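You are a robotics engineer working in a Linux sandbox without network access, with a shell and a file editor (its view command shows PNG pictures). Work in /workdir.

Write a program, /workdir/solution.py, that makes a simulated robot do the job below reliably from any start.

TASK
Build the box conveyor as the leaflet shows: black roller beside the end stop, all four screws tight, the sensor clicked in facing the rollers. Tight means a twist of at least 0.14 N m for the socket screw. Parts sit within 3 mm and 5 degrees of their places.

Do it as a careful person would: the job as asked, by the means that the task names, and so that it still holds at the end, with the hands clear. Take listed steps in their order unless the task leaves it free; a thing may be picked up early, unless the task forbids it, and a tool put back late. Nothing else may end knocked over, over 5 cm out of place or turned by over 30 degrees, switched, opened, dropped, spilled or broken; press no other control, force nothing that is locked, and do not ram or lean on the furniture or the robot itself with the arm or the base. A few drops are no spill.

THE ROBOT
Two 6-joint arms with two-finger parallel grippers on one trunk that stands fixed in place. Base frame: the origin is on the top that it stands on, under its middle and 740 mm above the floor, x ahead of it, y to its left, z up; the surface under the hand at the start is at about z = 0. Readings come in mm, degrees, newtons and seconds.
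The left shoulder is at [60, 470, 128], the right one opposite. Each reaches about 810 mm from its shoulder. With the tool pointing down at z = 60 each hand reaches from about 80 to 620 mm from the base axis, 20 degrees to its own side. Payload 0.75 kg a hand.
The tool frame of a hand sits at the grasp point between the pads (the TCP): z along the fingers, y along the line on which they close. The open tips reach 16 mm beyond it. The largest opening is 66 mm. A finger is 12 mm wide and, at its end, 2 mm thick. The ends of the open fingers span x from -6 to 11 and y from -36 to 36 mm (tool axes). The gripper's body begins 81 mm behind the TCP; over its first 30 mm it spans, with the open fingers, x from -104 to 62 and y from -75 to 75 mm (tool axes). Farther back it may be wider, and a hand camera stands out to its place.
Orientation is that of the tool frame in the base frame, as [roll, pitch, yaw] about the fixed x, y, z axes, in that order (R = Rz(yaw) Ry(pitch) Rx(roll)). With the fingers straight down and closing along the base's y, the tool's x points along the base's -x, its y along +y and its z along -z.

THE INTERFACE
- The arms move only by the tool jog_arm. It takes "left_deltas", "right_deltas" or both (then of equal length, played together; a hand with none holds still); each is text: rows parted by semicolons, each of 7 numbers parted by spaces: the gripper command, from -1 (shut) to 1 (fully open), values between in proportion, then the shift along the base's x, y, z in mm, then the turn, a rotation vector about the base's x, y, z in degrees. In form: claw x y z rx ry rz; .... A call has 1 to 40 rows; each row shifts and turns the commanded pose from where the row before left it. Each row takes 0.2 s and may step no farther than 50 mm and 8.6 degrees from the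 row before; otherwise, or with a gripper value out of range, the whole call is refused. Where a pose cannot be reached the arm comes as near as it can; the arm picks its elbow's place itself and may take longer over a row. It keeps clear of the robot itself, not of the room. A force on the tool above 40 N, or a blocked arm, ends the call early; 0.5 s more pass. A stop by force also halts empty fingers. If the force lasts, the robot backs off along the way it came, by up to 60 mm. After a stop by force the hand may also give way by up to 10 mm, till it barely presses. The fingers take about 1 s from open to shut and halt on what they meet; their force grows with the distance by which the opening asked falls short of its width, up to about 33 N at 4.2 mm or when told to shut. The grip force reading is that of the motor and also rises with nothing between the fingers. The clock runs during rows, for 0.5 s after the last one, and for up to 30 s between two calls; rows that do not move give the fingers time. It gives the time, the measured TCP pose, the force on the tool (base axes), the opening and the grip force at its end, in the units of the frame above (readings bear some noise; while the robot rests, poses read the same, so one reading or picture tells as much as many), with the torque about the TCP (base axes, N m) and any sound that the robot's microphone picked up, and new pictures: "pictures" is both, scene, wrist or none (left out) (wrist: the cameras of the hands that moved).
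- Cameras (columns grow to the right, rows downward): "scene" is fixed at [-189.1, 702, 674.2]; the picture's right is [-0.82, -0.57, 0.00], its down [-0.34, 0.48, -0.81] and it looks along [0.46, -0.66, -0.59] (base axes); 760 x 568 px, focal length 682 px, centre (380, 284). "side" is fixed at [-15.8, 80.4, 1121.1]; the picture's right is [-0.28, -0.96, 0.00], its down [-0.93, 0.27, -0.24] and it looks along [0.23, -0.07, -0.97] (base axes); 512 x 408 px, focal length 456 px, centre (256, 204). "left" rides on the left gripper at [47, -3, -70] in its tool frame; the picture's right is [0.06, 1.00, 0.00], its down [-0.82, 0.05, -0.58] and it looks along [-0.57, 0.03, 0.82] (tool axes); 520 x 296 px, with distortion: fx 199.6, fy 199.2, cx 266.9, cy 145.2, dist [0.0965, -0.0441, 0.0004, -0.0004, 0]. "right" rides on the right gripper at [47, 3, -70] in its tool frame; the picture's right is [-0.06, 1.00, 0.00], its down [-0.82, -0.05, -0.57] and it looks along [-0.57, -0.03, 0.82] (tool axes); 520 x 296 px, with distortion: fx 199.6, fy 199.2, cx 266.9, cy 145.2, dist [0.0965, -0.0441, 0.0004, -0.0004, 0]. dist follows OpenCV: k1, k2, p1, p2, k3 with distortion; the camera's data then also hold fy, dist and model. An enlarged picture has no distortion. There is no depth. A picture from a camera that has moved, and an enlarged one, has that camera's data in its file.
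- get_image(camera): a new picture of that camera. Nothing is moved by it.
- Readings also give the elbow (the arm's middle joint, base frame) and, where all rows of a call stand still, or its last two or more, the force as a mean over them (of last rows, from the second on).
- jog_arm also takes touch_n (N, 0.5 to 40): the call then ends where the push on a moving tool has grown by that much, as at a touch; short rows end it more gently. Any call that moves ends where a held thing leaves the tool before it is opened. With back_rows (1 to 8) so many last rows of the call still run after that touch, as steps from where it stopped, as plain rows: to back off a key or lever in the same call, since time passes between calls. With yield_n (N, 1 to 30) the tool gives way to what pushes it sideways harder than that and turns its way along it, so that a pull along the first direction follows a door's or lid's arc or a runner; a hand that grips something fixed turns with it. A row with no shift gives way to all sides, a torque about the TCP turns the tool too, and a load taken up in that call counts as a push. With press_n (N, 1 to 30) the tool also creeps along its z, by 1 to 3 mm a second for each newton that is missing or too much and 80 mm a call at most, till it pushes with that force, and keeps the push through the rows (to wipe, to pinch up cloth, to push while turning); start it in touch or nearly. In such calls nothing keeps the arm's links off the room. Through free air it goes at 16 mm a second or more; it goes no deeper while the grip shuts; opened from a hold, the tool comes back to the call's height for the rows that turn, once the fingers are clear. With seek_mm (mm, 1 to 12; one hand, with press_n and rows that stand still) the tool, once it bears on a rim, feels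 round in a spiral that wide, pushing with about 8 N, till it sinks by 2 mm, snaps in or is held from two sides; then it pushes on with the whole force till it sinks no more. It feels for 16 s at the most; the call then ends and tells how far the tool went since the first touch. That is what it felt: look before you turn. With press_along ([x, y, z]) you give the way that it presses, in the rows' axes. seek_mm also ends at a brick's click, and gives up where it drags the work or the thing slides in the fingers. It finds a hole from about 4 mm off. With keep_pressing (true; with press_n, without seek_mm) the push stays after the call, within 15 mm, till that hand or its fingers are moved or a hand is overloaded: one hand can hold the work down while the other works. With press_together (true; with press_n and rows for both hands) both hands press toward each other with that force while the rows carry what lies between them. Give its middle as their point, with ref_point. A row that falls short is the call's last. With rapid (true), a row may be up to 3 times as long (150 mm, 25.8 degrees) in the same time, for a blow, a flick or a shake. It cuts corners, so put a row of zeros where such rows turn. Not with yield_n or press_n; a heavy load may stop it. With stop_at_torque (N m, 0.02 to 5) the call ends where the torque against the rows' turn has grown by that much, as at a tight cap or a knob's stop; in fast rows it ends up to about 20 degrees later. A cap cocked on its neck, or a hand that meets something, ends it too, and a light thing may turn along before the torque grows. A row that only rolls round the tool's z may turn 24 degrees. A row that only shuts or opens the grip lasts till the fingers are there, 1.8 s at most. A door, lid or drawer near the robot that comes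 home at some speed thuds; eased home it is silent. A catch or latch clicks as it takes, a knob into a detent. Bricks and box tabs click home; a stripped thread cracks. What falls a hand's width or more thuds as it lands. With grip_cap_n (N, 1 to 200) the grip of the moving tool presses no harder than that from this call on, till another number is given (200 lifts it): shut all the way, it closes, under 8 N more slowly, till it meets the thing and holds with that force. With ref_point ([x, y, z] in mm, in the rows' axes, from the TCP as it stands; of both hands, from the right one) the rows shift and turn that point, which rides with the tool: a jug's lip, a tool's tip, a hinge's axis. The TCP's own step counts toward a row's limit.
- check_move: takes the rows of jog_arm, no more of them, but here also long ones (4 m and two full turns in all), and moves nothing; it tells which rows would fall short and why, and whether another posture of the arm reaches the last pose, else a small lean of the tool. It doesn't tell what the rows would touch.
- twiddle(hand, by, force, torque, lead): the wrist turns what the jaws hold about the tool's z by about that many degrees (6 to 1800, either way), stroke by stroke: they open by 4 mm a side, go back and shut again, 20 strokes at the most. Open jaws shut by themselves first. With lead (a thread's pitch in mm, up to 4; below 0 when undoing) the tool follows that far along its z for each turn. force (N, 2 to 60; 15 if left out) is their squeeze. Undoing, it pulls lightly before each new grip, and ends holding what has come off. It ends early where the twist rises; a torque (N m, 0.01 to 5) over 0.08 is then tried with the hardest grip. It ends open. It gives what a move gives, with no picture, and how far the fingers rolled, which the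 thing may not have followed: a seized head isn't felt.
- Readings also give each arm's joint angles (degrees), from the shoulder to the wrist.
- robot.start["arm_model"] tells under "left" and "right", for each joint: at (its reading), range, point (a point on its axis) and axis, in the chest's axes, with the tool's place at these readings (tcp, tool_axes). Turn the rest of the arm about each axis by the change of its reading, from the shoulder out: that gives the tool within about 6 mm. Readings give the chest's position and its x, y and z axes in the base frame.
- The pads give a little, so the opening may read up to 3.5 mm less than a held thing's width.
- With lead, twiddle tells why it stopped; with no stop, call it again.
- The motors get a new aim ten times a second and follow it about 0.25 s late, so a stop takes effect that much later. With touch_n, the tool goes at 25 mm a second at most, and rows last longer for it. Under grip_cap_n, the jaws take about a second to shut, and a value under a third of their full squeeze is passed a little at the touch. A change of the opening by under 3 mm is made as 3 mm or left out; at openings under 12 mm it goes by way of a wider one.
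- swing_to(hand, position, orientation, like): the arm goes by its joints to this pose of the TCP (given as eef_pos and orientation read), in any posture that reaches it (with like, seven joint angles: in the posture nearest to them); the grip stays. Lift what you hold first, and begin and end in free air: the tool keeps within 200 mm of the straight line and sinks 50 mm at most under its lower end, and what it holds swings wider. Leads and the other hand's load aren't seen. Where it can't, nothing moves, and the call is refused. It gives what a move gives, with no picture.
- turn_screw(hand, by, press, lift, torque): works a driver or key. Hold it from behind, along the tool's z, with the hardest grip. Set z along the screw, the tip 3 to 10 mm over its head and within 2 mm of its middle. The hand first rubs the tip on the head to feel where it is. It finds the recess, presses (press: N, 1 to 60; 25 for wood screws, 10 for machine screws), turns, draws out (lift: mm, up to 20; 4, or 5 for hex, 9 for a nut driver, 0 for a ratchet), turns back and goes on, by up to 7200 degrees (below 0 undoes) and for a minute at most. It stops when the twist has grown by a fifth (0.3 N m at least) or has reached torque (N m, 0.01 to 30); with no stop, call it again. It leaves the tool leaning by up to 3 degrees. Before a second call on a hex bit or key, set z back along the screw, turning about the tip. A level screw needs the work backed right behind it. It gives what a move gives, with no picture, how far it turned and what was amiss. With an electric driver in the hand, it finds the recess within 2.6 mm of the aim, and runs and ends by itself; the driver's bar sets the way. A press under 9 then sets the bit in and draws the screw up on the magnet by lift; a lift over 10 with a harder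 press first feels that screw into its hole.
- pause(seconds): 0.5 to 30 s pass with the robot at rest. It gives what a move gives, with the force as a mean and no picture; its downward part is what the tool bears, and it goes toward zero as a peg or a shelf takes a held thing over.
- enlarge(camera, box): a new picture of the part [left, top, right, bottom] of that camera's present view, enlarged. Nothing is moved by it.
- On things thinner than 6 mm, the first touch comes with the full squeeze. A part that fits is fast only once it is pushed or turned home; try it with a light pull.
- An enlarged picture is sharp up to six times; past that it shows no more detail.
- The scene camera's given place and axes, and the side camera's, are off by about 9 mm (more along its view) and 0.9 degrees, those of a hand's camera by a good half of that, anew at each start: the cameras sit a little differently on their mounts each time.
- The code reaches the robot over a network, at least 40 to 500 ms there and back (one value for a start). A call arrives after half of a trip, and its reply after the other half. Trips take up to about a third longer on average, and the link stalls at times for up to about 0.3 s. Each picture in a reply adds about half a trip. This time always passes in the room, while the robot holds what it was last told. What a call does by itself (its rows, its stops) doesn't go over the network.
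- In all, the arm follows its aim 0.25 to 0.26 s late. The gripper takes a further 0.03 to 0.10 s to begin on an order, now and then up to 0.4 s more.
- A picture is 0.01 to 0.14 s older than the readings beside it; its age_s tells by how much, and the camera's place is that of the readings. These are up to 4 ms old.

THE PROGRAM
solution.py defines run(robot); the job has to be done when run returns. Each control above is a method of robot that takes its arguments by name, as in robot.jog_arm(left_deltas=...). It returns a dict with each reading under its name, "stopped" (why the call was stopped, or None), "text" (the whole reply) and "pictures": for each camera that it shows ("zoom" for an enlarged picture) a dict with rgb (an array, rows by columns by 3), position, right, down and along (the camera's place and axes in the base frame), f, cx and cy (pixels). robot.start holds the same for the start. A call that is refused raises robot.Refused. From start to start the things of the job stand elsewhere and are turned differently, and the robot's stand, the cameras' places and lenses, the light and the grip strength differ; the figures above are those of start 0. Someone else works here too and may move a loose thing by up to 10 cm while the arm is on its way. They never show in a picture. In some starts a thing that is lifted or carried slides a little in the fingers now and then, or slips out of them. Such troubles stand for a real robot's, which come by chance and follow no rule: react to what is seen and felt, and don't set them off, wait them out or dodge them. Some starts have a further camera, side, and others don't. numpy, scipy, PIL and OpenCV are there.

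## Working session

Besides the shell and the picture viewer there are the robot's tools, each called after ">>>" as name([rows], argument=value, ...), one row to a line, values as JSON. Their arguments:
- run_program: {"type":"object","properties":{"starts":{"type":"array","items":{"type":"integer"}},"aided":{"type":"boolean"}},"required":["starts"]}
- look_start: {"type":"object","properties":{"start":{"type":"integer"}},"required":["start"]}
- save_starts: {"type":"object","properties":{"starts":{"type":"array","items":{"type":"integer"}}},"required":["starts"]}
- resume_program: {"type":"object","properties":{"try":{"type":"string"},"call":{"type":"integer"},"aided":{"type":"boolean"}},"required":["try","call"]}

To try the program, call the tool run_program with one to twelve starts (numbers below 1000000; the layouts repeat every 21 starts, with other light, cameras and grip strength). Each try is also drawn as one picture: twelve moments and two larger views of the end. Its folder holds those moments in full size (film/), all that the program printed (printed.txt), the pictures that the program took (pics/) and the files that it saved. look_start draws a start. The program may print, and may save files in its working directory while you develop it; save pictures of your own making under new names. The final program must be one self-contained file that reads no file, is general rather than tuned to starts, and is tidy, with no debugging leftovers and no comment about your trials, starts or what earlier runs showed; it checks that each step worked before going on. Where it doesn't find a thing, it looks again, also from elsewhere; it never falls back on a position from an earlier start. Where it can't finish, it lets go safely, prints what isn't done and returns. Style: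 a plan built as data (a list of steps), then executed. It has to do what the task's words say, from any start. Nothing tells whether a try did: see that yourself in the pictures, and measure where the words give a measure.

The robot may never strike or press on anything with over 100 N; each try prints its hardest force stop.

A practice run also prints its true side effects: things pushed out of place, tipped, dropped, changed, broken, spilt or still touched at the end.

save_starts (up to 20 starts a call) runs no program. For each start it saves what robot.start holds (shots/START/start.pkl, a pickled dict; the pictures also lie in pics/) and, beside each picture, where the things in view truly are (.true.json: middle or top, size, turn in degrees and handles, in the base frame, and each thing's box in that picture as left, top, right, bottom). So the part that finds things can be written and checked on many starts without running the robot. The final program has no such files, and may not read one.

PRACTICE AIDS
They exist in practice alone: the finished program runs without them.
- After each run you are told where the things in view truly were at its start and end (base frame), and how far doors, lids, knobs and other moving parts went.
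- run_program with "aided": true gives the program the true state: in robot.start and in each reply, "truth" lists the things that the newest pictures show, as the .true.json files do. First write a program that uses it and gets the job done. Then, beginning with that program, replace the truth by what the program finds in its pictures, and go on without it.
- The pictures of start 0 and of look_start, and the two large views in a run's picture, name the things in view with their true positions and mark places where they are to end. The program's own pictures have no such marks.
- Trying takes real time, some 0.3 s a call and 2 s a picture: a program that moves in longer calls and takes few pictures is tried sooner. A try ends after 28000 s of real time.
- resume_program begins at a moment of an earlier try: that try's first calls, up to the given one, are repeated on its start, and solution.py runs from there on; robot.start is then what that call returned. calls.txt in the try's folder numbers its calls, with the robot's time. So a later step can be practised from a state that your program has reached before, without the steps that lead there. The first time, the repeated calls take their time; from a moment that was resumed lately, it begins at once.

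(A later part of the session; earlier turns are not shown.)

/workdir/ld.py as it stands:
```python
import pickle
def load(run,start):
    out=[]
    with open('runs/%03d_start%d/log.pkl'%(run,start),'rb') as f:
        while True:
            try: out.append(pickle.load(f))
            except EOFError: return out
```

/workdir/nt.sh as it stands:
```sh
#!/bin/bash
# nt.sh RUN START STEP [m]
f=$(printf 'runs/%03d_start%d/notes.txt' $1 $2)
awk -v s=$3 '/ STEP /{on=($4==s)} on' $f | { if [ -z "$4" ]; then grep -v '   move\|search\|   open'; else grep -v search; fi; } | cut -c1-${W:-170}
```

```bash
cd /workdir; W=150 ./nt.sh 27 9 17 m | awk '$1>=1144 && $1<=1260' | grep -v 'confirm\|plan' | cut -c1-135
```

```text
1144 1766s    move r tool 415.9 -429.7 58.6 miss -1.9 -0.0 -1.9 F -1 1 -8 
1145 1774s    move r seat -0.9 -0.8 37.3 ends -0.0 -0.0 -0.0 miss -0.9 0.9 1.3 F 1 3 6 
1147 1774s   measure True seat -5.6 -1.6 32.0 ends -0.1 -0.3 -0.0 hold 9.2 -0.1 27.9 -0.6 -139.0 -1.2 err 4.9 5.7 -3.0 S 241.5 109.0 q 
1148 1781s    move r seat 1.0 0.0 21.1 ends -0.0 -0.0 -0.0 miss -0.2 -1.0 3.1 F 11 21 -1 
1150 1781s   measure True seat -4.4 -1.2 19.3 ends -1.5 -0.6 -0.1 hold 6.3 -0.6 32.9 -0.7 -129.5 -1.3 err 3.2 11.3 -6.6 S 241.4 109.0 q
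1151 1784s    move r seat 0.0 1.6 20.4 ends -0.0 -0.0 -0.0 miss 1.4 0.0 3.4 F 11 18 -3 
1152 1785s    move r seat 1.0 0.9 15.6 ends 0.0 -0.0 -0.0 miss 0.8 -1.0 -1.4 F 2 1 4 
1153 1786s    move r seat 0.6 -1.3 14.7 ends -0.0 0.0 -0.0 miss -1.3 -0.5 -1.2 F -8 -15 0 
1154 1788s    move r seat -0.1 -0.3 10.3 ends 0.0 -0.0 -0.0 miss -0.4 -0.0 3.2 F 1 1 9 
1155 1792s    move r seat -0.3 1.1 10.4 ends 0.0 -0.0 -0.0 miss 1.0 0.2 3.3 F -7 -16 3 
1156 1796s    move r seat 0.2 2.5 10.4 ends 0.1 -0.0 -0.0 miss 2.4 -0.3 3.3 F -7 -15 4 
1157 1797s    move r seat -1.3 -0.2 25.6 ends 0.1 -0.0 -0.0 miss -0.3 1.1 1.5 F -0 1 -8 
1158 1799s    move r seat 0.1 1.0 34.2 ends -0.0 -0.0 -0.0 miss 0.7 0.0 -1.8 F -11 -15 -1 
1160 1799s   measure True seat 0.7 1.4 35.1 ends 0.7 0.4 -0.0 hold 5.9 -0.7 31.6 -0.3 -134.7 -1.4 err 0.8 10.4 -3.8 S 241.4 109.0 q 45 
1161 1801s    move r seat 0.6 -0.0 16.2 ends -0.1 -0.0 -0.0 miss -0.1 -0.5 -1.8 F -10 -17 -1 
1163 1801s   measure True seat 0.8 0.0 15.9 ends -0.0 0.0 -0.0 hold 6.0 -0.8 31.6 -0.2 -135.0 -1.4 err 1.4 9.2 -5.1 S 241.4 109.0 q 47 
1164 1804s    move r seat 0.9 -0.6 16.3 ends -0.0 0.0 -0.0 miss -0.6 -0.7 -0.6 F -11 -17 -1 
1165 1805s    move r seat 0.3 -0.3 16.4 ends -0.0 -0.0 -0.0 miss -0.3 -0.2 -0.5 F -6 -12 1 
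1166 1806s    move r seat 0.1 0.1 14.2 ends -0.0 -0.0 -0.0 miss -0.1 -0.0 -1.7 F 4 4 4 
1167 1807s    move r seat -0.6 1.2 10.0 ends 0.0 -0.0 -0.0 miss 1.1 0.5 3.0 F 2 3 7 
1168 1809s    move r seat -4.7 0.7 9.6 ends 0.3 0.0 -0.0 miss 0.7 3.9 13.1 F 6 8 13 
1170 1809s   measure True seat -0.2 2.4 11.3 ends -0.2 0.1 -0.0 hold 8.1 0.0 26.8 0.4 -132.6 0.9 err 3.8 7.2 -3.6 S 241.4 109.0 q 48 61
1171 1812s    move r seat -1.0 0.9 25.4 ends 0.0 -0.1 -0.0 miss 0.7 0.9 1.3 F 11 16 -4 
1172 1813s    move r seat 0.7 1.4 37.0 ends -0.0 -0.0 -0.0 miss 1.3 -0.7 1.0 F -0 0 -10 
1174 1813s   measure True seat -0.2 1.4 37.7 ends -0.1 -0.2 -0.0 hold 7.2 -0.2 27.0 0.4 -131.6 0.0 err 2.8 8.2 -4.2 S 241.4 109.0 q 45 
1175 1816s    move r seat 2.5 0.7 17.9 ends -0.0 -0.0 -0.0 miss 0.6 -2.4 -0.0 F 2 2 5 
1177 1816s   measure True seat 1.6 -0.1 17.1 ends -0.4 -0.1 -0.0 hold 7.0 0.1 28.3 0.6 -129.4 1.0 err 2.3 8.5 -2.8 S 241.4 109.0 q 46 6
1178 1818s    move r seat 0.4 1.4 18.0 ends -0.0 0.0 -0.0 miss 1.3 -0.3 1.0 F 13 19 -4 
1179 1820s    move r seat 1.1 -1.8 14.7 ends -0.0 0.0 -0.0 miss -1.7 -1.0 -2.3 F 4 4 4 
1180 1820s    move r seat 1.0 -0.5 14.0 ends -0.1 -0.0 -0.0 miss -0.6 -0.9 -1.9 F -11 -16 -0 
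1181 1822s    move r seat -0.8 0.0 12.2 ends 0.1 0.0 -0.0 miss -0.1 0.6 5.1 F -0 -3 9 
1182 1826s    move r seat -2.3 0.2 12.2 ends 0.1 0.0 -0.0 miss 0.1 2.0 5.0 F -4 -10 6 
1183 1830s    move r seat -2.0 -0.1 12.1 ends 0.1 -0.0 -0.0 miss -0.2 1.7 5.0 F -7 -14 6 
1184 1831s    move r seat -0.1 0.9 25.2 ends -0.0 -0.0 -0.0 miss 0.8 0.2 1.2 F 0 2 -8 
1186 1831s   measure True seat 0.9 2.0 25.9 ends -0.8 -0.5 -0.0 hold 7.5 -0.4 26.7 1.1 -124.2 0.4 err 3.4 8.1 -3.0 S 241.4 109.0 q 46 6
1188 1845s    move r tool 98.2 121.1 71.0 miss -2.4 0.5 -1.0 F 1 2 6 
1190 1845s   measure True tool 98.8 121.2 71.2 hold 9.3 0.5 22.2 0.5 -122.7 0.7 err 7.4 0.4 -3.9 S 241.4 109.1 q 47 59 15 52 146 0.77/1
1191 1848s    move r tool 98.8 120.2 30.2 miss -0.8 -0.8 -0.3 F 1 3 5 
1192 1849s    move r tool 99.8 120.2 19.3 miss 0.1 -0.8 -0.2 F -1 -3 6 
1193 1851s    open r 28 gap 27.8
1194 1852s    move r tool 103.6 111.5 42.2 miss 0.9 -0.3 2.3 F 3 21 -4 
1195 1854s    move r tool 107.4 103.8 64.1 miss 1.0 1.0 1.3 F 2 21 -4 
1198 1857s    open l 28 gap 28.0
1199 1862s    move r tool 300.1 -411.2 226.3 miss 0.1 -1.2 1.3 F 12 6 3 
1200 1867s    move l tool 105.4 93.5 36.3 miss -3.7 4.0 -13.8 F 1 -2 4 
1203 1870s    move l tool 101.0 109.3 19.2 miss -3.0 4.5 -13.6 F 4 -17 -4 
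1206 1873s    move l tool 100.3 112.6 15.6 miss -0.7 -0.6 -5.6 F 4 -20 4 
1207 1874s    move l tool 100.4 112.7 15.6 miss -0.6 -0.5 -5.6 F -3 8 8 
1208 1876s    move l tool 100.4 112.7 15.6 miss -0.6 -0.6 -5.6 F -3 10 8 
1209 1877s    move l tool 100.4 112.6 15.5 miss -0.6 -0.7 -5.6 F -1 9 7 
1210 1878s    open l 28 gap 28.0
1211 1880s    move l tool 106.7 88.0 40.9 miss -2.1 2.5 -9.6 F -4 17 1 
1211 1880s !! set screw 4: the fingers missed the screw
1212 1882s    move l tool 105.3 90.9 75.3 miss -1.6 2.9 -10.5 F -0 0 -9 
1213 1883s    open l 28 gap 28.0
1214 1887s    move l tool 102.9 94.8 44.3 miss -2.8 -2.0 -10.2 F 1 -2 6 
1217 1890s    move l tool 101.0 108.6 25.4 miss -1.8 0.2 -9.6 F 3 -18 -5 
1220 1892s    move l tool 100.0 114.1 16.4 miss -0.4 -0.9 -6.1 F 3 -17 -3 
1221 1894s    move l tool 100.2 114.4 16.4 miss -0.2 -0.5 -6.1 F -2 14 2 
1222 1895s    move l tool 100.3 113.8 16.9 miss -0.1 -1.1 -5.6 F 2 -5 -8 
1223 1896s    move l tool 100.5 113.8 18.2 miss 0.1 -1.1 -4.3 F -1 3 -7 
1224 1897s    open l 28 gap 28.0
1225 1899s    move l tool 103.8 92.8 50.9 miss -3.4 1.3 -6.3 F -4 15 1 
1225 1899s !! set screw 4: the fingers missed the screw
1226 1901s    move l tool 100.5 93.7 88.3 miss -3.3 1.0 -7.6 F 0 0 -8 
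1227 1903s    open l 21 gap 21.0
1228 1907s    move l tool 104.4 90.8 42.6 miss -3.4 0.4 -6.3 F -4 17 2 
1231 1910s    move l tool 102.6 105.7 20.8 miss -1.1 0.7 -10.6 F 4 -18 -5 
1234 1913s    move l tool 100.4 110.9 15.5 miss -0.4 -2.3 -4.7 F 5 -20 -0 
1235 1914s    move l tool 99.8 112.1 16.3 miss -1.0 -1.1 -3.9 F -1 -2 -6 
1236 1915s    move l tool 100.0 111.9 16.8 miss -0.8 -1.3 -3.4 F 1 -9 -7 
1237 1917s    move l tool 100.0 112.5 17.6 miss -0.8 -0.7 -2.6 F -1 1 -5 
1238 1918s    move l tool 99.8 115.1 15.9 miss 0.4 -3.0 1.7 F 4 -20 4 
1239 1919s    move l tool 99.9 115.1 15.7 miss 0.6 -3.0 1.6 F -2 7 10 
1240 1920s    open l 0 gap 12.0
1241 1922s    move l tool 96.6 118.3 52.4 miss -3.6 2.5 -7.8 F 1 1 -10 
1242 1932s    move l seat -2.5 -8.2 27.1 ends -0.0 0.2 -0.0 miss -7.5 2.1 -9.0 F -13 11 -2 
1244 1932s   measure True seat -1.7 -4.7 27.5 ends -0.1 0.0 -0.0 hold 11.4 0.7 20.5 0.3 -138.7 0.7 err 7.8 -1.2 0.7 S 241.5 109.1 q 36 
1245 1934s    move l seat -0.5 -3.3 15.7 ends -0.1 0.1 -0.0 miss -3.1 0.6 -2.3 F 1 0 13 
1247 1934s   measure True seat -0.1 -5.7 14.8 ends -0.1 0.3 -0.0 hold 10.2 0.9 22.8 0.2 -140.1 -0.0 err 5.8 -1.8 -0.1 S 241.5 109.1 q 3
1248 1936s    move l seat 0.2 -5.6 14.6 ends -0.1 0.1 -0.0 miss -5.1 -0.1 -2.4 F 1 -2 1 
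1249 1938s    move l seat -0.2 -5.5 14.5 ends -0.1 0.1 -0.0 miss -5.0 0.2 -2.5 F -8 6 8 
1250 1939s    move l seat -0.2 -5.4 14.5 ends -0.1 0.2 -0.0 miss -4.8 0.2 -1.5 F -9 9 9 
1251 1940s    move l seat 0.0 1.3 10.1 ends -0.2 0.0 -0.0 miss 1.5 0.4 3.1 F 7 -0 21 
1252 1945s    move l seat -0.4 -0.2 7.3 ends -0.2 0.0 -0.0 miss -0.1 0.8 0.3 F 16 -12 9 
1253 1946s    move l seat 0.4 3.6 -2.5 ends -0.2 -0.1 -0.0 miss 3.4 0.1 1.6 F -1 10 18 
1255 1946s   measure True seat -0.3 2.6 -3.2 ends -0.1 -0.6 -0.0 hold 9.7 -0.3 23.8 0.1 -137.2 0.2 err 5.1 -1.7 -14.0 S 241.5 109.1 q 3
1256 1952s    open l 21 gap 20.5
1257 1954s    move l tool 259.8 116.4 90.1 miss -5.5 4.2 -9.7 F -2 1 -6 
1258 1955s    move l tool 268.7 124.2 97.3 miss -5.3 4.7 -10.0 F -11 10 1 
1260 1955s    home 0.38 80 1.0 -1.4 0.9 -7.8 -0.0 -0.1 -0.0 score -13 -12
```

```bash
cd /workdir; cat > q12.py <<'E'
import re,sys,numpy as np
from ld import load
run=int(sys.argv[1])
for st in map(int,sys.argv[2:]):
    L=load(run,st); kinds={}
    for i,(n,k,r) in enumerate(L):
        if n!='jog_arm': continue
        for line in r.get('text','').split('\n'):
            if re.match(r'(t|left_\w+|right_\w+|chest \w+|(left|right)_joint angles):',line) or 'joints allow' in line: continue
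            key=re.sub(r'[-\d.]+','#',line)[:110]
            kinds.setdefault(key,[]).append(i)
    print('==',st)
    for k,v in kinds.items(): print('  ',len(v),v[:8],k)
E
python3 q12.py 27 9 0 3 16; grep 'move l' runs/027_start9/notes.txt | awk '{for(i=1;i<=NF;i++) if($i=="miss") printf "%s:%s ", $1, $(i+3)}' | fold -w 200 | tail -n 14
```

```text
== 9
   159 [1, 24, 47, 57, 66, 70, 80, 98] left_mean force: [#, #, #]
   159 [1, 24, 47, 57, 66, 70, 80, 98] right_mean force: [#, #, #]
   10 [341, 351, 353, 355, 357, 382, 384, 385] left hand out of reach, approached as far as the arm can: row # (row #: joint # at its end (# is at the should
   1 [346] left hand out of reach, approached as far as the arm can: row # (row #: the arm would meet the robot's body; s
== 0
   135 [1, 24, 47, 55, 64, 68, 79, 97] left_mean force: [#, #, #]
   135 [1, 24, 47, 55, 64, 68, 79, 97] right_mean force: [#, #, #]
   7 [1051, 1054, 1058, 1059, 1061, 1063, 1120] right hand out of reach, approached as far as the arm can: row # (row #: joint # at its end (# is at the shoul
   22 [1065, 1066, 1068, 1070, 1073, 1076, 1077, 1079] right hand out of reach, approached as far as the arm can: row # (row #: the arm is stretched; short by # mm a
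   1 [1082] the right wrist leant on something, up to # N
   49 [1121, 1122, 1123, 1124, 1126, 1128, 1129, 1132] stops so far: #, the hardest at # N
   1 [1121] stopped in row # (right hand): the force on the tool passed its limit at # N (the readings are from after the 
== 3
   150 [1, 24, 47, 58, 76, 81, 90, 107] left_mean force: [#, #, #]
   150 [1, 24, 47, 58, 76, 81, 90, 107] right_mean force: [#, #, #]
   1 [347] stopped in row # (left hand): the held thing left the tool; the commanded pose is now the measured one
== 16
   146 [1, 24, 47, 59, 68, 73, 83, 99] left_mean force: [#, #, #]
   146 [1, 24, 47, 59, 68, 73, 83, 99] right_mean force: [#, #, #]
.6 347:35.8 352:9.2 354:-9.8 356:-15.2 358:6.4 359:9.9 363:-9.0 364:-19.2 368:-3.7 372:-3.5 373:-3.9 374:-3.4 375:4.4 376:8.4 380:-10.8 382:111.4 384:148.8 386:69.7 388:75.6 389:-16.7 392:-13.4 646:-1
2.3 649:-0.2 650:-0.2 651:0.0 652:14.7 653:-11.9 656:-11.8 657:-11.7 658:-11.8 659:-6.0 663:-14.2 667:-21.9 668:-23.3 669:-17.0 670:-13.4 674:-12.1 678:-15.6 679:-16.3 680:-16.8 681:-17.9 685:-12.8 68
9:-15.5 690:-17.7 691:-17.2 692:-17.0 696:-13.7 700:-15.6 701:-16.7 702:-17.2 703:-16.0 707:-14.5 711:-18.1 712:-18.8 713:-16.3 714:-16.7 718:-14.8 722:-16.7 723:-17.6 724:-16.0 725:-17.8 729:-11.5 73
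3:-17.4 734:-16.1 735:-12.1 736:-14.4 740:-11.0 744:-15.4 745:-17.2 746:-16.7 747:-14.6 751:-12.5 755:-14.3 756:-15.8 757:-16.0 758:-14.1 762:-13.5 766:-13.1 767:-14.6 768:-14.8 769:-15.1 773:-11.6 77
7:-15.1 778:-17.4 779:-16.8 780:-15.8 784:-11.4 788:-16.4 789:-15.9 790:-16.4 791:-13.8 795:-11.5 799:-16.8 800:-10.8 801:-14.5 802:-14.1 806:-12.0 810:-14.2 811:-12.0 812:-10.2 813:-9.8 817:-11.6 821
:-12.9 822:-15.0 823:-9.9 824:-10.9 828:-10.6 831:-11.6 834:0.8 835:-11.5 836:-8.3 837:3.0 838:-12.4 841:-10.2 842:-8.2 843:-9.9 844:-8.0 850:-8.5 854:-5.1 855:-5.2 856:-8.7 857:-4.9 863:-7.3 867:-6.7
 868:-6.8 869:-3.8 870:-6.7 876:-6.2 880:-5.9 881:-1.7 882:-5.1 883:-3.4 889:-6.0 893:-1.3 894:-5.9 895:-5.4 896:-1.2 913:-4.0 917:-6.4 918:-7.0 919:-4.0 920:-6.1 928:-5.5 932:-6.0 933:-4.0 934:-4.6 9
35:-2.8 943:-5.7 948:-11.7 1200:-13.8 1203:-13.6 1206:-5.6 1207:-5.6 1208:-5.6 1209:-5.6 1211:-9.6 1212:-10.5 1214:-10.2 1217:-9.6 1220:-6.1 1221:-6.1 1222:-5.6 1223:-4.3 1225:-6.3 1226:-7.6 1228:-6.3
 1231:-10.6 1234:-4.7 1235:-3.9 1236:-3.4 1237:-2.6 1238:1.7 1239:1.6 1241:-7.8 1242:-9.0 1245:-2.3 1248:-2.4 1249:-2.5 1250:-1.5 1251:3.1 1252:0.3 1253:1.6 1257:-9.7 1258:-10.0 1263:-13.0 1267:-12.7 
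1273:-12.9 1275:-13.6 1277:-13.6 1280:-8.9 1283:-12.4 1285:-10.2 1287:-11.1 1289:-15.0 1291:-12.9 1293:-13.1 1295:-11.8 1297:-13.1 1299:-12.7 1301:-13.6 1303:-12.5 1306:-13.5 1354:-13.7 1356:-14.1 135
8:-13.1 1360:-14.6 1362:-13.7 1364:-13.9 1366:-15.3 1368:-14.3 1370:-11.9 1372:-14.5 1396:-13.1 1398:-12.3 1400:-12.0 1402:-13.0 1404:-12.4 1406:-18.8 1408:-13.7 1410:-13.6 1412:-12.7 1414:-14.3 1417:
-12.8 1444:-10.8 1446:-12.8 1448:-11.4 1450:-14.4 1452:-10.5 1454:-13.7 1456:-13.4 1458:-14.1 1460:-13.1 1462:-13.7 1465:-10.3 1468:-10.8 1470:-11.9 1472:-13.5 1474:-13.1 1476:-13.2 1478:-14.2 1480:-1
4.2 1482:-13.6 1484:-12.9 1487:-8.8 1490:-10.1 1492:-10.6 1494:-12.2 1496:-11.7 1498:-14.4 1500:-14.8 1502:-13.6 1504:-14.1 1506:-13.5 1508:-14.0 1510:-13.3 1513:-14.7 1535:-12.7 1537:-13.2 1539:-13.0
 1541:-13.8 1543:-15.1 1545:-13.7 1547:-15.0 1549:-14.0 1551:-12.1 1553:-14.9 
```

```bash
cd /workdir; cat tx.py; python3 tx.py 27 9 left 338 341 346 351 353 355 357 382 384 385 | cut -c1-420; W=170 ./nt.sh 27 9 9 m | head -50
```

```text
from ld import load
import sys
L=load(int(sys.argv[1]),int(sys.argv[2])); side=sys.argv[3]
for i in map(int,sys.argv[4:]):
    n,k,r=L[i]
    print(i,r.get(side+'_eef_pos'),r.get(side+'_orientation'),r.get(side+'_joint angles'),r.get(side+'_finger_gap'),[l[:260] for l in r.get('text','').split('\n') if not l.startswith(("left_", "right_", "chest", "t:"))])
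338 [128.5, 66.6, 24.9] [-175.0, -26.1, 103.3] [77.7, 36.4, 0.0, 79.4, 5.4, 90.3, 0.9] 42.8 ["left joints allow a turn about the tool's z of: [170.0, -170.0]"]
341 [127.2, 79.9, 234.7] [-174.6, -26.9, 101.0] [77.8, 27.0, 0.0, 54.6, 5.9, 125.3, 2.2] 25.5 ['left hand out of reach, approached as far as the arm can: row 8 (row 8: joint 5 at its end (1 is at the shoulder); short by 8.0 mm and 0.0 degrees)', "left joints allow a turn about the tool's z of: [170.0, -170.0]"]
346 [58.5, 81.3, 151.1] [177.0, -31.6, 65.1] [96.5, 26.3, 0.0, 73.2, -13.1, 109.5, -20.4] 25.5 ["left hand out of reach, approached as far as the arm can: row 7 (row 7: the arm would meet the robot's body; short by 4.0 mm and 2.0 degrees)", "left joints allow a turn about the tool's z of: [0.0, -20.0]"]
351 [141.3, 40.2, 123.5] [170.7, -37.5, 131.5] [75.8, 46.5, 0.0, 45.8, 9.3, 125.3, 26.9] 25.5 ['left hand out of reach, approached as far as the arm can: row 6 (row 6: joint 5 at its end (1 is at the shoulder); short by 12.0 mm and 7.0 degrees)', "left joints allow a turn about the tool's z of: [200.0, -140.0]"]
353 [145.5, 35.9, 92.2] [166.5, -39.7, 139.0] [74.9, 51.4, 0.0, 43.8, 10.8, 125.2, 32.0] 25.5 ['left hand out of reach, approached as far as the arm can: row 2 (row 2: joint 5 at its end (1 is at the shoulder); short by 10.0 mm and 5.0 degrees)', "left joints allow a turn about the tool's z of: [200.0, -140.0]"]
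355 [158.7, 22.8, 71.5] [159.9, -37.8, 157.7] [72.1, 56.7, 0.0, 37.7, 15.5, 125.1, 47.2] 25.5 ['left hand out of reach, approached as far as the arm can: row 6 (row 6: joint 5 at its end (1 is at the shoulder); short by 10.0 mm and 6.0 degrees)', "left joints allow a turn about the tool's z of: [220.0, -120.0]"]
357 [161.4, 20.0, 70.2] [159.1, -37.5, 161.6] [71.4, 57.4, 0.0, 36.7, 17.0, 124.9, 50.6] 25.5 ['left hand out of reach, approached as far as the arm can: row 1 (row 1: joint 5 at its end (1 is at the shoulder); short by 7.0 mm and 3.0 degrees)', "left joints allow a turn about the tool's z of: [220.0, -120.0]"]
382 [182.7, 8.5, 174.3] [168.7, -36.3, 176.1] [65.1, 48.7, 0.0, 31.5, 30.6, 125.4, 69.8] 25.5 ['left hand out of reach, approached as far as the arm can: row 12 (row 12: joint 5 at its end (1 is at the shoulder); short by 8.0 mm and 1.0 degrees)', "left joints allow a turn about the tool's z of: [240.0, -100.0]"]
384 [182.5, 8.9, 175.2] [168.8, -36.3, 176.0] [65.1, 48.7, 0.0, 31.5, 30.6, 125.4, 69.8] 25.5 ['left hand out of reach, approached as far as the arm can: row 1 (row 1: joint 5 at its end (1 is at the shoulder); short by 9.0 mm and 5.0 degrees)', "left joints allow a turn about the tool's z of: [240.0, -100.0]"]
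385 [182.1, 8.9, 175.6] [168.8, -36.3, 175.9] [65.2, 48.5, 0.0, 31.6, 30.6, 125.4, 69.8] 25.5 ['left hand out of reach, approached as far as the arm can: row 1 (row 1: joint 5 at its end (1 is at the shoulder); short by 11.0 mm and 5.0 degrees)', "left joints allow a turn about the tool's z of: [240.0, -100.0]"]
330 549s STEP 9 seat rail 1
330 549s  plan left rail 127.8 72.6 6.9 cost 5 tilt 24 hold 9 0 19 0 156 0 open 41 spot False
331 552s    open l 41 gap 42.8
332 555s    move r tool 298.7 -409.7 224.1 miss -1.3 0.3 -0.9 F 11 4 3 
333 560s    move l tool 137.4 40.2 61.3 miss 0.8 1.1 -0.8 F -3 14 0 
334 560s   confirm True rail 127.3 72.8 6.8 err 6.3 -0.2 -0.2 fits rai:0.88/177/1.0
335 562s    move l tool 134.0 48.2 40.1 miss 0.3 0.1 -1.2 F 5 -19 -2 
336 562s   confirm True rail 127.0 72.6 6.7 err 6.0 -0.4 -0.3 fits rai:0.88/178/1.0
337 564s    move l tool 132.4 54.1 27.3 miss 0.4 0.6 -0.7 F 4 -19 -4 
338 566s    move l tool 130.6 57.3 21.0 miss -0.5 0.6 0.2 F 4 -18 -3 
339 567s    open l 0 gap 25.5
340 569s    move l tool 129.5 58.7 61.7 miss -1.1 1.3 -4.2 F 1 -3 -12 
342 573s    move l tool 135.2 70.6 141.2 miss -244.9 72.1 39.6 F 2 -14 1 
345 573s   measure True tool 135.8 71.0 141.3 hold 7.1 0.4 21.0 0.1 155.8 0.1 err 6.6 -0.2 -0.9 S 378.6 -16.7 q 38 61 -5 107 -1 0.88/139 fra:0.86/191/1.0
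347 583s    move l tool 200.8 34.7 117.8 miss -178.8 33.9 35.8 F -6 11 -2 
350 583s   measure True tool 201.0 34.2 117.6 hold 7.4 0.3 20.8 0.6 154.3 0.1 err 6.9 0.5 -0.1 S 378.6 -16.7 q 52 43 -21 114 -45 0.88/139 fra:0.86/38/1.0
352 589s    move l tool 156.0 29.9 90.3 miss -222.3 29.5 9.2 F 2 -7 2 
354 593s    move l tool 214.9 19.9 69.3 miss -163.8 18.5 -9.8 F 10 -22 -3 
356 597s    move l tool 165.2 13.3 63.9 miss -211.9 12.6 -15.2 F 1 -5 0 
358 605s    move l tool 281.6 -0.4 75.6 miss -97.6 -1.9 6.4 F 8 -15 11 
359 613s    move l tool 280.4 -2.1 73.8 miss -98.9 -3.7 9.9 F 6 -15 13 
362 613s   measure True tool 280.6 -2.4 73.4 hold 5.9 0.1 16.3 0.8 149.7 -0.7 err 6.5 -0.6 -0.3 S 378.6 -16.7 q 51 52 -31 87 -89 0.87/402 fra:0.85/183/1.0
363 620s    move l tool 285.2 2.4 73.2 miss -94.1 3.3 -9.0 F 12 -18 1 
364 625s    move l tool 287.4 5.2 74.9 miss -91.7 6.1 -19.2 F 11 -12 9 
367 625s   measure True tool 287.5 5.0 74.9 hold 1.8 0.3 15.4 0.7 149.2 -0.4 err 6.3 -0.9 -0.6 S 378.6 -16.7 q 50 54 -32 85 -87 0.87/383 fra:0.86/234/1.0
368 632s    move l tool 281.4 -4.8 73.7 miss -98.0 0.1 -3.7 F 11 -17 4 
371 632s   measure True tool 281.4 -4.8 73.7 hold 1.5 0.1 15.0 0.8 147.6 -0.5 err 6.6 -0.9 -0.6 S 378.6 -16.7 q 50 54 -33 84 -86 0.87/385 fra:0.85/216/1.0
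372 638s    move l tool 283.8 -3.5 72.6 miss -95.7 1.3 -3.5 F 9 -17 4 
373 643s    move l tool 283.9 -2.8 72.2 miss -95.6 2.0 -3.9 F 10 -18 3 
374 649s    move l tool 282.5 -2.9 71.5 miss -97.1 1.9 -3.4 F 10 -16 4 
375 656s    move l tool 281.8 -5.4 70.3 miss -97.8 -0.6 4.4 F 7 -14 9 
376 664s    move l tool 279.9 -7.4 69.0 miss -99.8 -2.7 8.4 F 6 -15 10 
379 664s   measure True tool 280.1 -7.2 68.9 hold -7.9 0.2 4.5 0.7 146.5 0.2 err 6.1 -0.8 -0.9 S 378.6 -16.7 q 49 57 -35 80 -83 0.88/322 fra:0.86/178/1.0
380 677s    move l tool 284.4 -16.2 68.5 miss -95.1 2.4 -10.8 F 14 -18 1 
381 677s   measure True tool 284.4 -16.2 68.5 hold -7.9 0.3 3.8 0.3 146.5 0.2 err 6.6 -1.5 -0.8 S 378.6 -16.7 q 52 52 -35 83 -85 0.88/121 fra:0.87/101/1.0
382 683s    move l tool 180.7 -0.4 165.9 miss 70.2 73.0 111.4 F 5 -11 -7 
383 683s   measure True tool 180.7 -0.2 166.1 hold -7.3 0.7 4.1 1.3 145.5 0.7 err 4.8 -0.6 -1.0 S 378.6 -16.7 q 60 20 -31 125 -70 0.88/118 fra:0.86/17/1.0
384 685s    move l tool 180.5 0.2 167.0 miss 67.7 73.4 148.8 F 6 -11 -7 
386 692s    move l tool 152.0 -19.7 76.4 miss 37.9 50.5 69.7 F 10 -20 -4 
387 693s    open l 41 gap 40.5
388 695s    move l tool 175.3 7.1 176.4 miss 14.5 27.5 75.6 F -12 24 -7 
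389 696s    move l tool 177.2 8.2 176.7 miss -9.2 2.2 -16.7 F -10 22 -8 
390 696s   confirm True rail 153.8 -16.8 40.5 err 6.8 0.2 -0.5 fits rai:0.89/189/1.0
390 696s  plan right rail 153.8 -16.8 40.5 cost 7 tilt 3 hold 1 0 19 0 168 0 open 41 spot False
391 699s    open r 41 gap 42.8
392 704s    move l tool 287.4 415.6 211.6 miss -12.5 5.0 -13.4 F 11 -3 6 
393 709s    move r tool 155.4 -12.8 104.7 miss 1.0 0.2 0.3 F -2 -16 -0 
394 709s   confirm True rail 153.7 -16.6 40.4 err 6.7 0.4 -0.6 fits rai:0.89/151/1.0
395 711s    move r tool 155.6 -13.6 82.0 miss 1.1 0.2 0.1 F 1 2 7 
396 711s   confirm True rail 153.7 -16.7 40.3 err 6.7 0.3 -0.7 fits rai:0.89/167/1.0
```

```bash
cd /workdir; W=170 ./nt.sh 27 0 20 | head -60; python3 tx.py 27 0 right 1051 1054 1065 1120 | cut -c1-330
```

```text
979 1472s STEP 20 set the sensor
979 1472s  plan right sensor 397.5 -463.7 12.7 cost 4 tilt 42 hold 2 0 10 -104 -104 38 open 39 spot 400 -325 20
983 1481s   confirm True sensor 396.6 -461.6 13.7 err 1.6 4.4 2.7 fits sen:0.76/254/1.0
983 1481s  plan right sensor 396.6 -461.6 13.7 cost 5 tilt 42 hold 2 0 10 -98 -98 45 open 39 spot 413 -417 20
987 1488s   confirm True sensor 396.8 -461.6 13.4 err 1.8 4.4 2.4 fits sen:0.78/244/1.0
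990 1492s   confirm True sensor 396.4 -461.7 13.3 err 1.4 4.3 2.3 fits sen:0.82/251/1.0
999 1504s   measure False tool 403.6 -460.3 60.1 hold 2.9 -0.4 7.8 -96.0 -95.6 47.1 err 1.5 5.1 2.5 S 350.8 -86.2 q 45 73 -13 106 -10 0.85/90 fra:0.00/0/1.0
1002 1511s   measure False tool 413.1 -412.4 68.2 hold 3.4 0.2 7.7 -96.8 -97.1 45.9 err 1.2 6.7 1.8 S 350.8 -86.2 q 42 83 -40 97 144 0.75/87 fra:0.00/0/1.0
1009 1518s   confirm True sensor 411.9 -418.8 20.4 err 1.9 5.2 0.4 fits sen:0.83/243/1.0
1009 1518s  plan right sensor 411.9 -418.8 20.4 cost 0 tilt 1 hold 2 0 16 127 -127 -0 open 39 spot False
1013 1531s   confirm True sensor 412.0 -416.9 20.0 err 2.0 7.1 -0.0 fits sen:0.78/369/0.8
1013 1531s  plan right sensor 412.0 -416.9 20.0 cost 18 tilt 50 hold 2 -0 10 39 39 84 open 39 spot 135 -318 10
1017 1540s   confirm True sensor 412.0 -415.5 20.3 err 2.0 8.5 0.3 fits sen:0.81/450/0.9
1020 1543s   confirm True sensor 411.4 -416.7 20.7 err 1.4 7.3 0.7 fits sen:0.80/485/0.9
1026 1551s   measure True tool 411.1 -421.2 72.0 hold 1.7 -0.2 8.6 45.4 48.3 80.2 err 0.8 7.1 -0.8 S 350.7 -86.2 q 22 114 55 65 -129 0.73/397 fra:0.81/44/1.0
1029 1562s   measure False tool 460.7 -427.0 62.6 hold 1.4 -0.1 9.7 40.1 42.5 81.9 err 1.7 5.1 -1.1 S 350.7 -86.2 q 14 115 -27 25 -138 0.78/375 fra:0.00/0/1.0
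1036 1572s   confirm True sensor 469.6 -426.2 10.4 err 1.6 5.8 -1.6 fits sen:0.83/449/1.0
1036 1572s  plan right sensor 469.6 -426.2 10.4 cost 14 tilt 39 hold 2 -0 10 98 -98 -45 open 39 spot False
1040 1584s   confirm True sensor 469.0 -426.4 10.5 err 1.0 5.6 -1.5 fits sen:0.84/460/1.0
1043 1588s   confirm True sensor 468.8 -426.4 10.5 err 0.8 5.6 -1.5 fits sen:0.85/494/1.0
1053 1602s   measure False tool 474.8 -425.5 145.9 hold 2.3 0.1 8.6 97.8 -97.6 -45.4 err 0.6 6.0 -1.3 S 350.7 -86.2 q 52 41 6 125 17 0.86/126 fra:0.77/0/1.0
1057 1605s   measure False tool 449.0 -355.7 146.3 hold 2.4 0.0 9.1 98.0 -98.1 -44.8 err 1.4 4.8 -1.2 S 350.7 -86.2 q 36 64 6 101 22 0.88/126 fra:0.00/0/1.0
1072 1640s   measure False tool 599.0 -394.8 126.9 hold 1.1 1.1 5.9 98.4 -96.8 -45.3 err 2.0 4.2 4.9 S 350.7 -86.2 q 69 5 -18 114 72 0.87/124 fra:0.00/0/1.0
1075 1644s   measure False tool 531.5 -319.5 100.2 hold 2.5 0.4 8.8 98.4 -97.7 -45.3 err 1.2 3.9 0.1 S 350.7 -86.2 q 43 60 -23 81 81 0.87/126 fra:0.00/0/1.0
1085 1674s   measure False tool 506.6 -214.6 80.2 hold 2.7 0.3 8.8 98.6 -97.7 -45.3 err 1.2 3.8 0.5 S 350.7 -86.2 q 44 68 -43 70 101 0.87/125 fra:0.00/0/1.0
1089 1678s   measure False tool 611.2 -271.4 105.2 hold 2.7 0.3 8.8 98.6 -97.7 -45.3 err -0.5 3.8 -0.7 S 350.7 -86.2 q 76 0 -36 105 87 0.00/0 fra:0.00/0/1.0
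1092 1682s   measure False tool 611.4 -271.7 105.3 hold 2.7 0.3 8.8 98.6 -97.7 -45.3 err -1.3 3.5 -0.6 S 350.7 -86.2 q 76 0 -36 105 87 0.00/0 fra:0.00/0/1.0
1101 1715s   measure False tool 465.4 -180.5 64.6 hold 1.9 0.3 10.2 97.7 -96.9 -46.0 err 3.0 3.2 -0.4 S 350.7 -86.2 q 41 77 -50 65 108 0.83/124 fra:0.00/0/1.0
1106 1720s    home 0.00 0 0.0 0.0 0.0 0.0 0.0 0.0 0.0 score 0 0
1106 1720s  plan right sensor 470.0 -182.8 55.6 cost 8 tilt 2 hold 3 -0 16 122 -122 -11 open 39 spot False
1110 1723s   confirm False sensor 470.0 -182.8 55.6 err 15.0 -29.8 44.6 fits sen:0.00/0/0.0
1110 1723s !! set the sensor: the sensor is not where it was
1121 1737s !! set the sensor: the right arm was stopped: stopped in row 2 (right hand): the force on the tool passed its limit at 43 N (the readings are from after the st
1127 1750s  plan right sensor 455.8 -149.1 12.7 cost 56 tilt 2 hold 14 -0 12 -77 -77 64 open 39 spot 103 -162 12
1131 1758s   confirm True sensor 453.8 -150.5 13.8 err -1.2 2.5 2.8 fits sen:0.69/231/1.0
1131 1758s  plan right sensor 453.8 -150.5 13.8 cost 23 tilt 35 hold 2 0 10 -98 -98 45 open 32 spot 403 -343 20
1135 1772s   confirm True sensor 454.8 -147.7 12.8 err -0.2 5.3 1.8 fits sen:0.67/245/0.9
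1138 1777s   confirm True sensor 454.0 -149.0 13.1 err -1.0 4.0 2.1 fits sen:0.81/243/0.9
1144 1785s   measure True tool 453.6 -151.8 68.3 hold 1.3 -0.0 9.7 -90.1 -89.8 53.1 err -0.2 5.2 0.3 S 350.9 -86.2 q 29 95 33 29 122 0.77/92 fra:0.72/76/1.0
1147 1790s   measure True tool 394.8 -295.5 67.2 hold 0.4 0.4 9.6 -91.0 -91.5 52.1 err 1.3 4.2 1.3 S 350.9 -86.1 q 22 100 19 60 83 0.80/91 fra:0.85/48/1.0
1154 1797s   confirm True sensor 394.1 -292.9 13.2 err 1.1 2.1 2.2 fits sen:0.83/216/1.0
1154 1797s  plan right sensor 394.1 -292.9 13.2 cost 12 tilt 43 hold -2 0 15 -104 104 -38 open 39 spot 396 -319 20
1158 1813s   confirm True sensor 392.9 -290.3 12.6 err -0.1 4.7 1.6 fits sen:0.85/252/0.8
1158 1813s  plan right sensor 392.9 -290.3 12.6 cost 15 tilt 45 hold -7 -0 18 -98 98 -45 open 39 spot 103 -59 20
1162 1821s   confirm True sensor 392.9 -289.9 12.7 err -0.1 5.1 1.7 fits sen:0.85/256/0.9
1165 1825s   confirm True sensor 392.6 -289.0 13.0 err -0.4 6.0 2.0 fits sen:0.82/280/0.5
1171 1833s   measure True tool 395.1 -305.3 64.6 hold -7.5 0.0 16.4 -96.9 97.2 -46.8 err 0.4 6.4 2.9 S 350.8 -85.7 q 28 104 47 69 -127 0.76/224 fra:0.78/109/1.0
1175 1845s   measure True tool 84.9 -127.6 70.5 hold -7.3 -0.2 16.8 -97.3 95.4 -47.7 err 1.5 3.0 1.7 S 350.9 -85.6 q 18 109 -41 61 113 0.75/207 fra:0.83/187/1.0
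1182 1853s   confirm True sensor 94.5 -127.3 13.2 err 0.5 2.7 2.2 fits sen:0.82/272/1.0
1182 1853s  plan right sensor 94.5 -127.3 13.2 cost 15 tilt 45 hold -7 -0 18 -98 98 -45 open 39 spot 410 -406 20
1186 1862s   confirm True sensor 95.1 -127.1 13.0 err 1.1 2.9 2.0 fits sen:0.84/256/1.0
1189 1866s   confirm True sensor 96.9 -127.4 12.6 err 2.9 2.6 1.6 fits sen:0.73/279/0.9
1195 1875s   measure True tool 78.8 -131.1 63.5 hold -7.9 -0.1 15.4 -96.7 97.0 -46.8 err 2.4 2.5 3.1 S 350.9 -85.6 q 25 110 -55 70 132 0.72/250 fra:0.73/77/1.0
1198 1883s   measure True tool 85.7 -115.9 66.9 hold -7.0 -0.3 15.6 -96.7 98.3 -44.0 err 2.0 3.7 2.1 S 350.9 -85.6 q 17 111 -43 55 106 0.71/203 fra:0.83/148/1.0
1205 1895s   confirm True sensor 94.8 -111.6 13.2 err -0.2 3.4 2.2 fits sen:0.83/269/1.0
1051 [474.6, -430.0, 143.1] [-173.7, -38.6, 166.2] [3.4, 41.0, 0.0, 52.4, 5.5, 125.4, 16.5] 22.7 ['right hand out of reach, approached as far as the arm can: row 5 (row 5: joint 5 at its end (1 is at the shoulder); short by 17.0 mm and 0.0 degrees)', "right joints allow a turn about the tool's z of: [150.0, -190.0]"]
1054 [475.0, -429.7, 144.6] [-173.7, -38.4, 166.0] [3.3, 40.9, 0.0, 52.2, 5.6, 125.5, 16.8] 22.7 ['right hand out of reach, approached as far as the arm can: row 1 (row 1: joint 5 at its end (1 is at the shoulder); short by 38.0 mm and 7.0 degrees)', "right joints allow a turn about the tool's z of: [150.0, -190.0]"]
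1065 [592.4, -430.7, 131.1] [-164.4, 7.2, 119.5] [8.7, 58.6, 0.0, 14.3, -13.7, 118.7, 64.8] 22.7 ['right hand out of reach, approached as far as the arm can: row 5 (row 5: the arm is stretched; short by 15.0 mm and 3.0 degrees)', "right joints allow a turn about the tool's z of: [110.0, -240.0]"]
1120 [611.1, -254.4, 45.4] [178.4, 35.2, 110.2] [32.4, 68.8, 0.0, 16.0, -35.2, 99.7, 97.0] 65.9 ['right hand out of reach, approached as far as the arm can: row 1 (row 1: joint 2 at its end (1 is at the shoulder); short by 3.0 mm and 1.0 degrees)', "right joints allow a turn about the tool's z of: [70.0, -270.0]"]
```

```bash
cd /workdir; W=170 ./nt.sh 27 16 20 | head -36;  W=170 ./nt.sh 27 4 20 | head -30
```

```text
1085 1585s STEP 20 set the sensor
1085 1585s  plan right sensor 449.2 -380.4 12.7 cost 56 tilt 2 hold 2 -0 10 -77 77 -64 open 39 spot 367 -404 12
1089 1596s   confirm True sensor 450.6 -380.3 11.7 err -2.4 -0.3 0.7 fits sen:0.80/234/1.0
1092 1600s   confirm True sensor 450.9 -380.4 11.0 err -2.1 -0.4 0.0 fits sen:0.76/256/1.0
1099 1609s   measure False tool 451.9 -379.3 65.3 hold 0.9 0.1 7.5 -77.9 78.1 -63.7 err -1.8 -0.4 0.8 S 399.4 -40.2 q 25 92 -1 60 2 0.80/183 fra:0.00/0/1.0
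1102 1618s   measure False tool 367.1 -405.4 64.3 hold 0.3 -0.1 7.9 -77.4 77.3 -64.2 err -2.9 -1.7 0.4 S 399.4 -40.2 q 12 111 -5 57 93 0.82/183 fra:0.00/0/1.0
1109 1626s   confirm True sensor 368.6 -404.7 12.0 err -2.4 -1.7 1.0 fits sen:0.82/241/1.0
1109 1626s  plan right sensor 368.6 -404.7 12.0 cost 4 tilt 40 hold 2 0 10 -104 104 -38 open 39 spot 436 -318 20
1113 1637s   confirm True sensor 368.5 -405.5 11.8 err -2.5 -2.5 0.8 fits sen:0.72/264/1.0
1116 1641s   confirm True sensor 367.9 -404.8 12.0 err -3.1 -1.8 1.0 fits sen:0.83/305/1.0
1123 1650s   measure False tool 368.1 -401.5 64.2 hold 2.5 0.1 10.1 -105.7 105.5 -35.7 err -2.5 -2.0 -0.1 S 399.4 -40.2 q 21 109 -41 71 134 0.76/262 fra:0.00/0/1.0
1126 1660s   measure True tool 431.6 -323.7 73.2 hold 1.5 -0.3 11.0 -105.3 105.1 -35.6 err -2.8 -1.8 -1.7 S 399.3 -40.3 q 15 114 51 37 89 0.73/287 fra:0.84/87/1.0
1133 1669s   confirm True sensor 436.3 -320.2 19.8 err -3.7 -3.2 -0.2 fits sen:0.85/273/0.9
1133 1669s  plan right sensor 436.3 -320.2 19.8 cost 1 tilt 20 hold -0 -0 16 116 116 21 open 39 spot False
1137 1681s   confirm True sensor 436.9 -316.9 19.7 err -3.1 0.1 -0.3 fits sen:0.85/287/1.0
1137 1681s  plan right sensor 436.9 -316.9 19.7 cost 10 tilt 34 hold 6 -0 5 31 -31 -86 open 39 spot 446 -323 10
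1141 1689s   confirm True sensor 435.9 -319.3 19.0 err -4.1 -2.3 -1.0 fits sen:0.76/367/1.0
1141 1689s  plan right sensor 435.9 -319.3 19.0 cost 1 tilt 21 hold -0 -0 16 116 116 21 open 39 spot False
1145 1696s   confirm True sensor 436.1 -319.2 19.1 err -3.9 -2.2 -0.9 fits sen:0.86/247/1.0
1148 1699s   confirm True sensor 436.1 -318.9 19.0 err -3.9 -1.9 -1.0 fits sen:0.85/261/1.0
1155 1713s   measure True seat 1.0 -5.1 27.1 ends 0.0 1.0 -0.0 hold -4.8 0.3 15.6 113.4 114.2 25.2 err -1.8 -0.3 -2.7 S 399.4 -40.3 q 43 57 -18 70 -116 0.86/160 fra:0.82/
1158 1720s   measure True seat -1.1 -1.4 14.4 ends -0.0 -0.0 -0.0 hold -4.2 0.5 15.8 113.6 114.3 24.6 err -2.0 -0.2 -3.4 S 399.3 -40.4 q 43 61 -23 65 -112 0.79/145 fra:0.
1165 1727s   measure True seat -0.7 -0.4 5.1 ends 0.0 -0.1 -0.0 hold -4.0 0.5 15.1 113.7 114.2 24.6 err -1.1 0.4 -2.8 S 399.3 -40.4 q 43 62 -24 62 -111 0.79/106 fra:0.75/
1169 1731s   measure True seat -0.1 -1.0 30.2 ends -0.1 0.1 -0.0 hold -4.6 0.3 15.4 113.5 114.0 24.5 err -1.6 -0.2 -3.6 S 399.3 -40.4 q 42 59 -23 67 -113 0.81/164 fra:0.7
1172 1733s   measure True seat 1.2 0.6 9.5 ends 0.0 0.0 -0.0 hold -5.5 0.3 16.9 113.5 114.4 24.6 err -2.1 0.5 -3.3 S 399.3 -40.3 q 43 61 -23 64 -112 0.80/141 fra:0.82/221
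1179 1740s   measure True seat -0.7 -0.4 3.7 ends 0.1 -0.2 -0.0 hold -5.0 0.3 16.2 114.2 114.9 23.9 err -2.0 0.4 -4.2 S 399.3 -40.3 q 43 62 -24 63 -111 0.78/108 fra:0.75/
1184 1746s    home 0.52 248 1.0 -0.9 1.3 1.9 -0.7 -0.2 0.1 score -9 13
1188 1757s    home 0.27 311 0.5 1.2 0.9 -0.2 -1.0 -0.1 0.7 score -86 -97
1192 1762s    home 0.30 300 0.8 0.0 0.9 0.5 -1.1 0.1 -0.9 score -76 -104
1194 1762s   confirm False sensor 399.0 -39.6 70.8 err 6.0 0.4 3.8 fits sen:0.41/237/0.5
1194 1762s !! set the sensor: the sensor is not where it was
1236 1892s !! set the sensor: no sensor is in sight
1278 2024s !! set the sensor: no sensor is in sight
1320 2164s !! set the sensor: no sensor is in sight
1362 2298s !! set the sensor: no sensor is in sight
1404 2438s !! set the sensor: no sensor is in sight
1107 1427s STEP 20 set the sensor
1107 1427s  plan right sensor 476.7 -337.5 12.7 cost 5 tilt 32 hold 2 0 10 -98 -98 45 open 39 spot 413 -381 20
1111 1435s   confirm True sensor 476.3 -337.0 11.6 err 3.3 2.0 0.6 fits sen:0.70/243/1.0
1114 1438s   confirm True sensor 477.4 -337.5 11.8 err 4.4 1.5 0.8 fits sen:0.81/241/1.0
1120 1444s   measure False tool 480.1 -342.5 60.9 hold 2.9 -0.1 8.2 -90.9 -90.7 51.9 err 4.6 1.0 1.8 S 404.3 -38.4 q 49 61 22 97 46 0.83/87 fra:0.00/0/1.0
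1124 1459s   measure False tool 112.0 -101.2 64.0 hold 2.6 0.2 8.8 -90.1 -89.9 52.9 err 2.7 1.7 2.9 S 404.3 -38.4 q 20 103 -29 58 -80 0.84/91 fra:0.00/0/1.0
1131 1466s   confirm True sensor 112.0 -97.6 12.8 err 1.0 1.4 1.8 fits sen:0.85/177/1.0
1131 1466s  plan right sensor 112.0 -97.6 12.8 cost 5 tilt 43 hold 2 0 10 -104 -104 38 open 39 spot 408 -383 20
1135 1474s   confirm True sensor 109.9 -97.2 14.7 err -1.1 1.8 3.7 fits sen:0.64/261/0.8
1138 1477s   confirm True sensor 113.3 -96.4 11.9 err 2.3 2.6 0.9 fits sen:0.85/248/0.8
1138 1477s  plan right sensor 113.3 -96.4 11.9 cost 56 tilt 2 hold 2 -0 10 -77 -77 64 open 39 spot 477 -245 12
1143 1492s   confirm True sensor 114.2 -97.2 11.8 err 3.2 1.8 0.8 fits sen:0.85/206/1.0
1146 1496s   confirm True sensor 114.5 -97.2 12.0 err 3.5 1.8 1.0 fits sen:0.82/234/1.0
1153 1503s   measure True tool 115.5 -97.1 65.1 hold 1.3 -0.1 8.1 -76.7 -76.8 63.9 err 3.0 2.5 1.1 S 404.5 -38.2 q 23 97 -1 63 71 0.78/105 fra:0.86/90/1.0
1156 1510s   measure True tool 476.6 -248.5 66.0 hold 1.1 -0.1 8.7 -76.7 -76.7 64.0 err 3.9 0.9 1.3 S 404.5 -38.3 q 38 73 -1 69 135 0.84/107 fra:0.86/49/1.0
1163 1516s   confirm True sensor 477.1 -244.6 12.6 err 3.1 1.4 1.6 fits sen:0.84/209/1.0
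1163 1516s  plan right sensor 477.1 -244.6 12.6 cost 5 tilt 42 hold 6 0 15 -104 -104 38 open 39 spot 460 -393 20
1167 1526s   confirm True sensor 477.4 -243.5 12.0 err 3.4 2.5 1.0 fits sen:0.81/240/1.0
1170 1529s   confirm True sensor 477.7 -243.5 12.0 err 3.7 2.5 1.0 fits sen:0.82/265/1.0
1176 1536s   measure True tool 475.6 -254.9 65.8 hold 4.6 -0.0 14.6 -104.8 -104.0 37.7 err 4.8 1.8 0.9 S 404.4 -38.1 q 30 96 51 48 85 0.83/125 fra:0.86/141/1.0
1179 1541s   measure False tool 460.1 -386.5 78.3 hold 4.9 0.1 15.0 -102.8 -103.0 39.5 err 4.2 1.9 -0.3 S 404.4 -38.1 q 44 69 -30 98 141 0.82/114 fra:0.00/0/1.0
1186 1546s   confirm True sensor 460.7 -394.1 19.4 err 3.7 0.9 -0.6 fits sen:0.79/246/1.0
1186 1546s  plan right sensor 460.7 -394.1 19.4 cost 1 tilt 19 hold -0 -0 16 116 116 21 open 39 spot False
1190 1554s   confirm True sensor 460.5 -392.3 19.7 err 3.5 2.7 -0.3 fits sen:0.85/258/1.0
1193 1557s   confirm True sensor 460.4 -392.2 19.9 err 3.4 2.8 -0.1 fits sen:0.86/273/1.0
1201 1576s   measure True seat -0.7 0.3 32.6 ends -0.0 -0.3 -0.0 hold -0.8 0.6 15.1 117.3 117.2 19.0 err 5.7 2.5 -0.3 S 404.4 -38.2 q 45 54 -20 73 -115 0.73/193 fra:0.81/
1204 1577s   measure True seat 0.3 0.1 15.2 ends 0.0 -0.0 -0.0 hold -0.6 0.0 14.2 117.2 117.3 18.8 err 5.5 1.6 0.4 S 404.4 -38.2 q 45 56 -19 71 -115 0.79/174 fra:0.78/232
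1211 1586s   measure True seat -0.3 0.3 -0.1 ends 0.1 -0.1 -0.0 hold -0.5 0.2 14.3 117.3 117.5 18.6 err 5.7 2.2 0.1 S 404.4 -38.2 q 46 57 -19 68 -115 0.81/120 fra:0.83/17
1216 1589s    home 0.86 252 0.9 -0.5 -0.7 -0.1 -2.1 0.1 0.1 score 79 -6
1220 1599s    home 0.85 322 1.0 -0.2 0.4 -0.4 -1.8 -0.3 -0.3 score 98 -42
```

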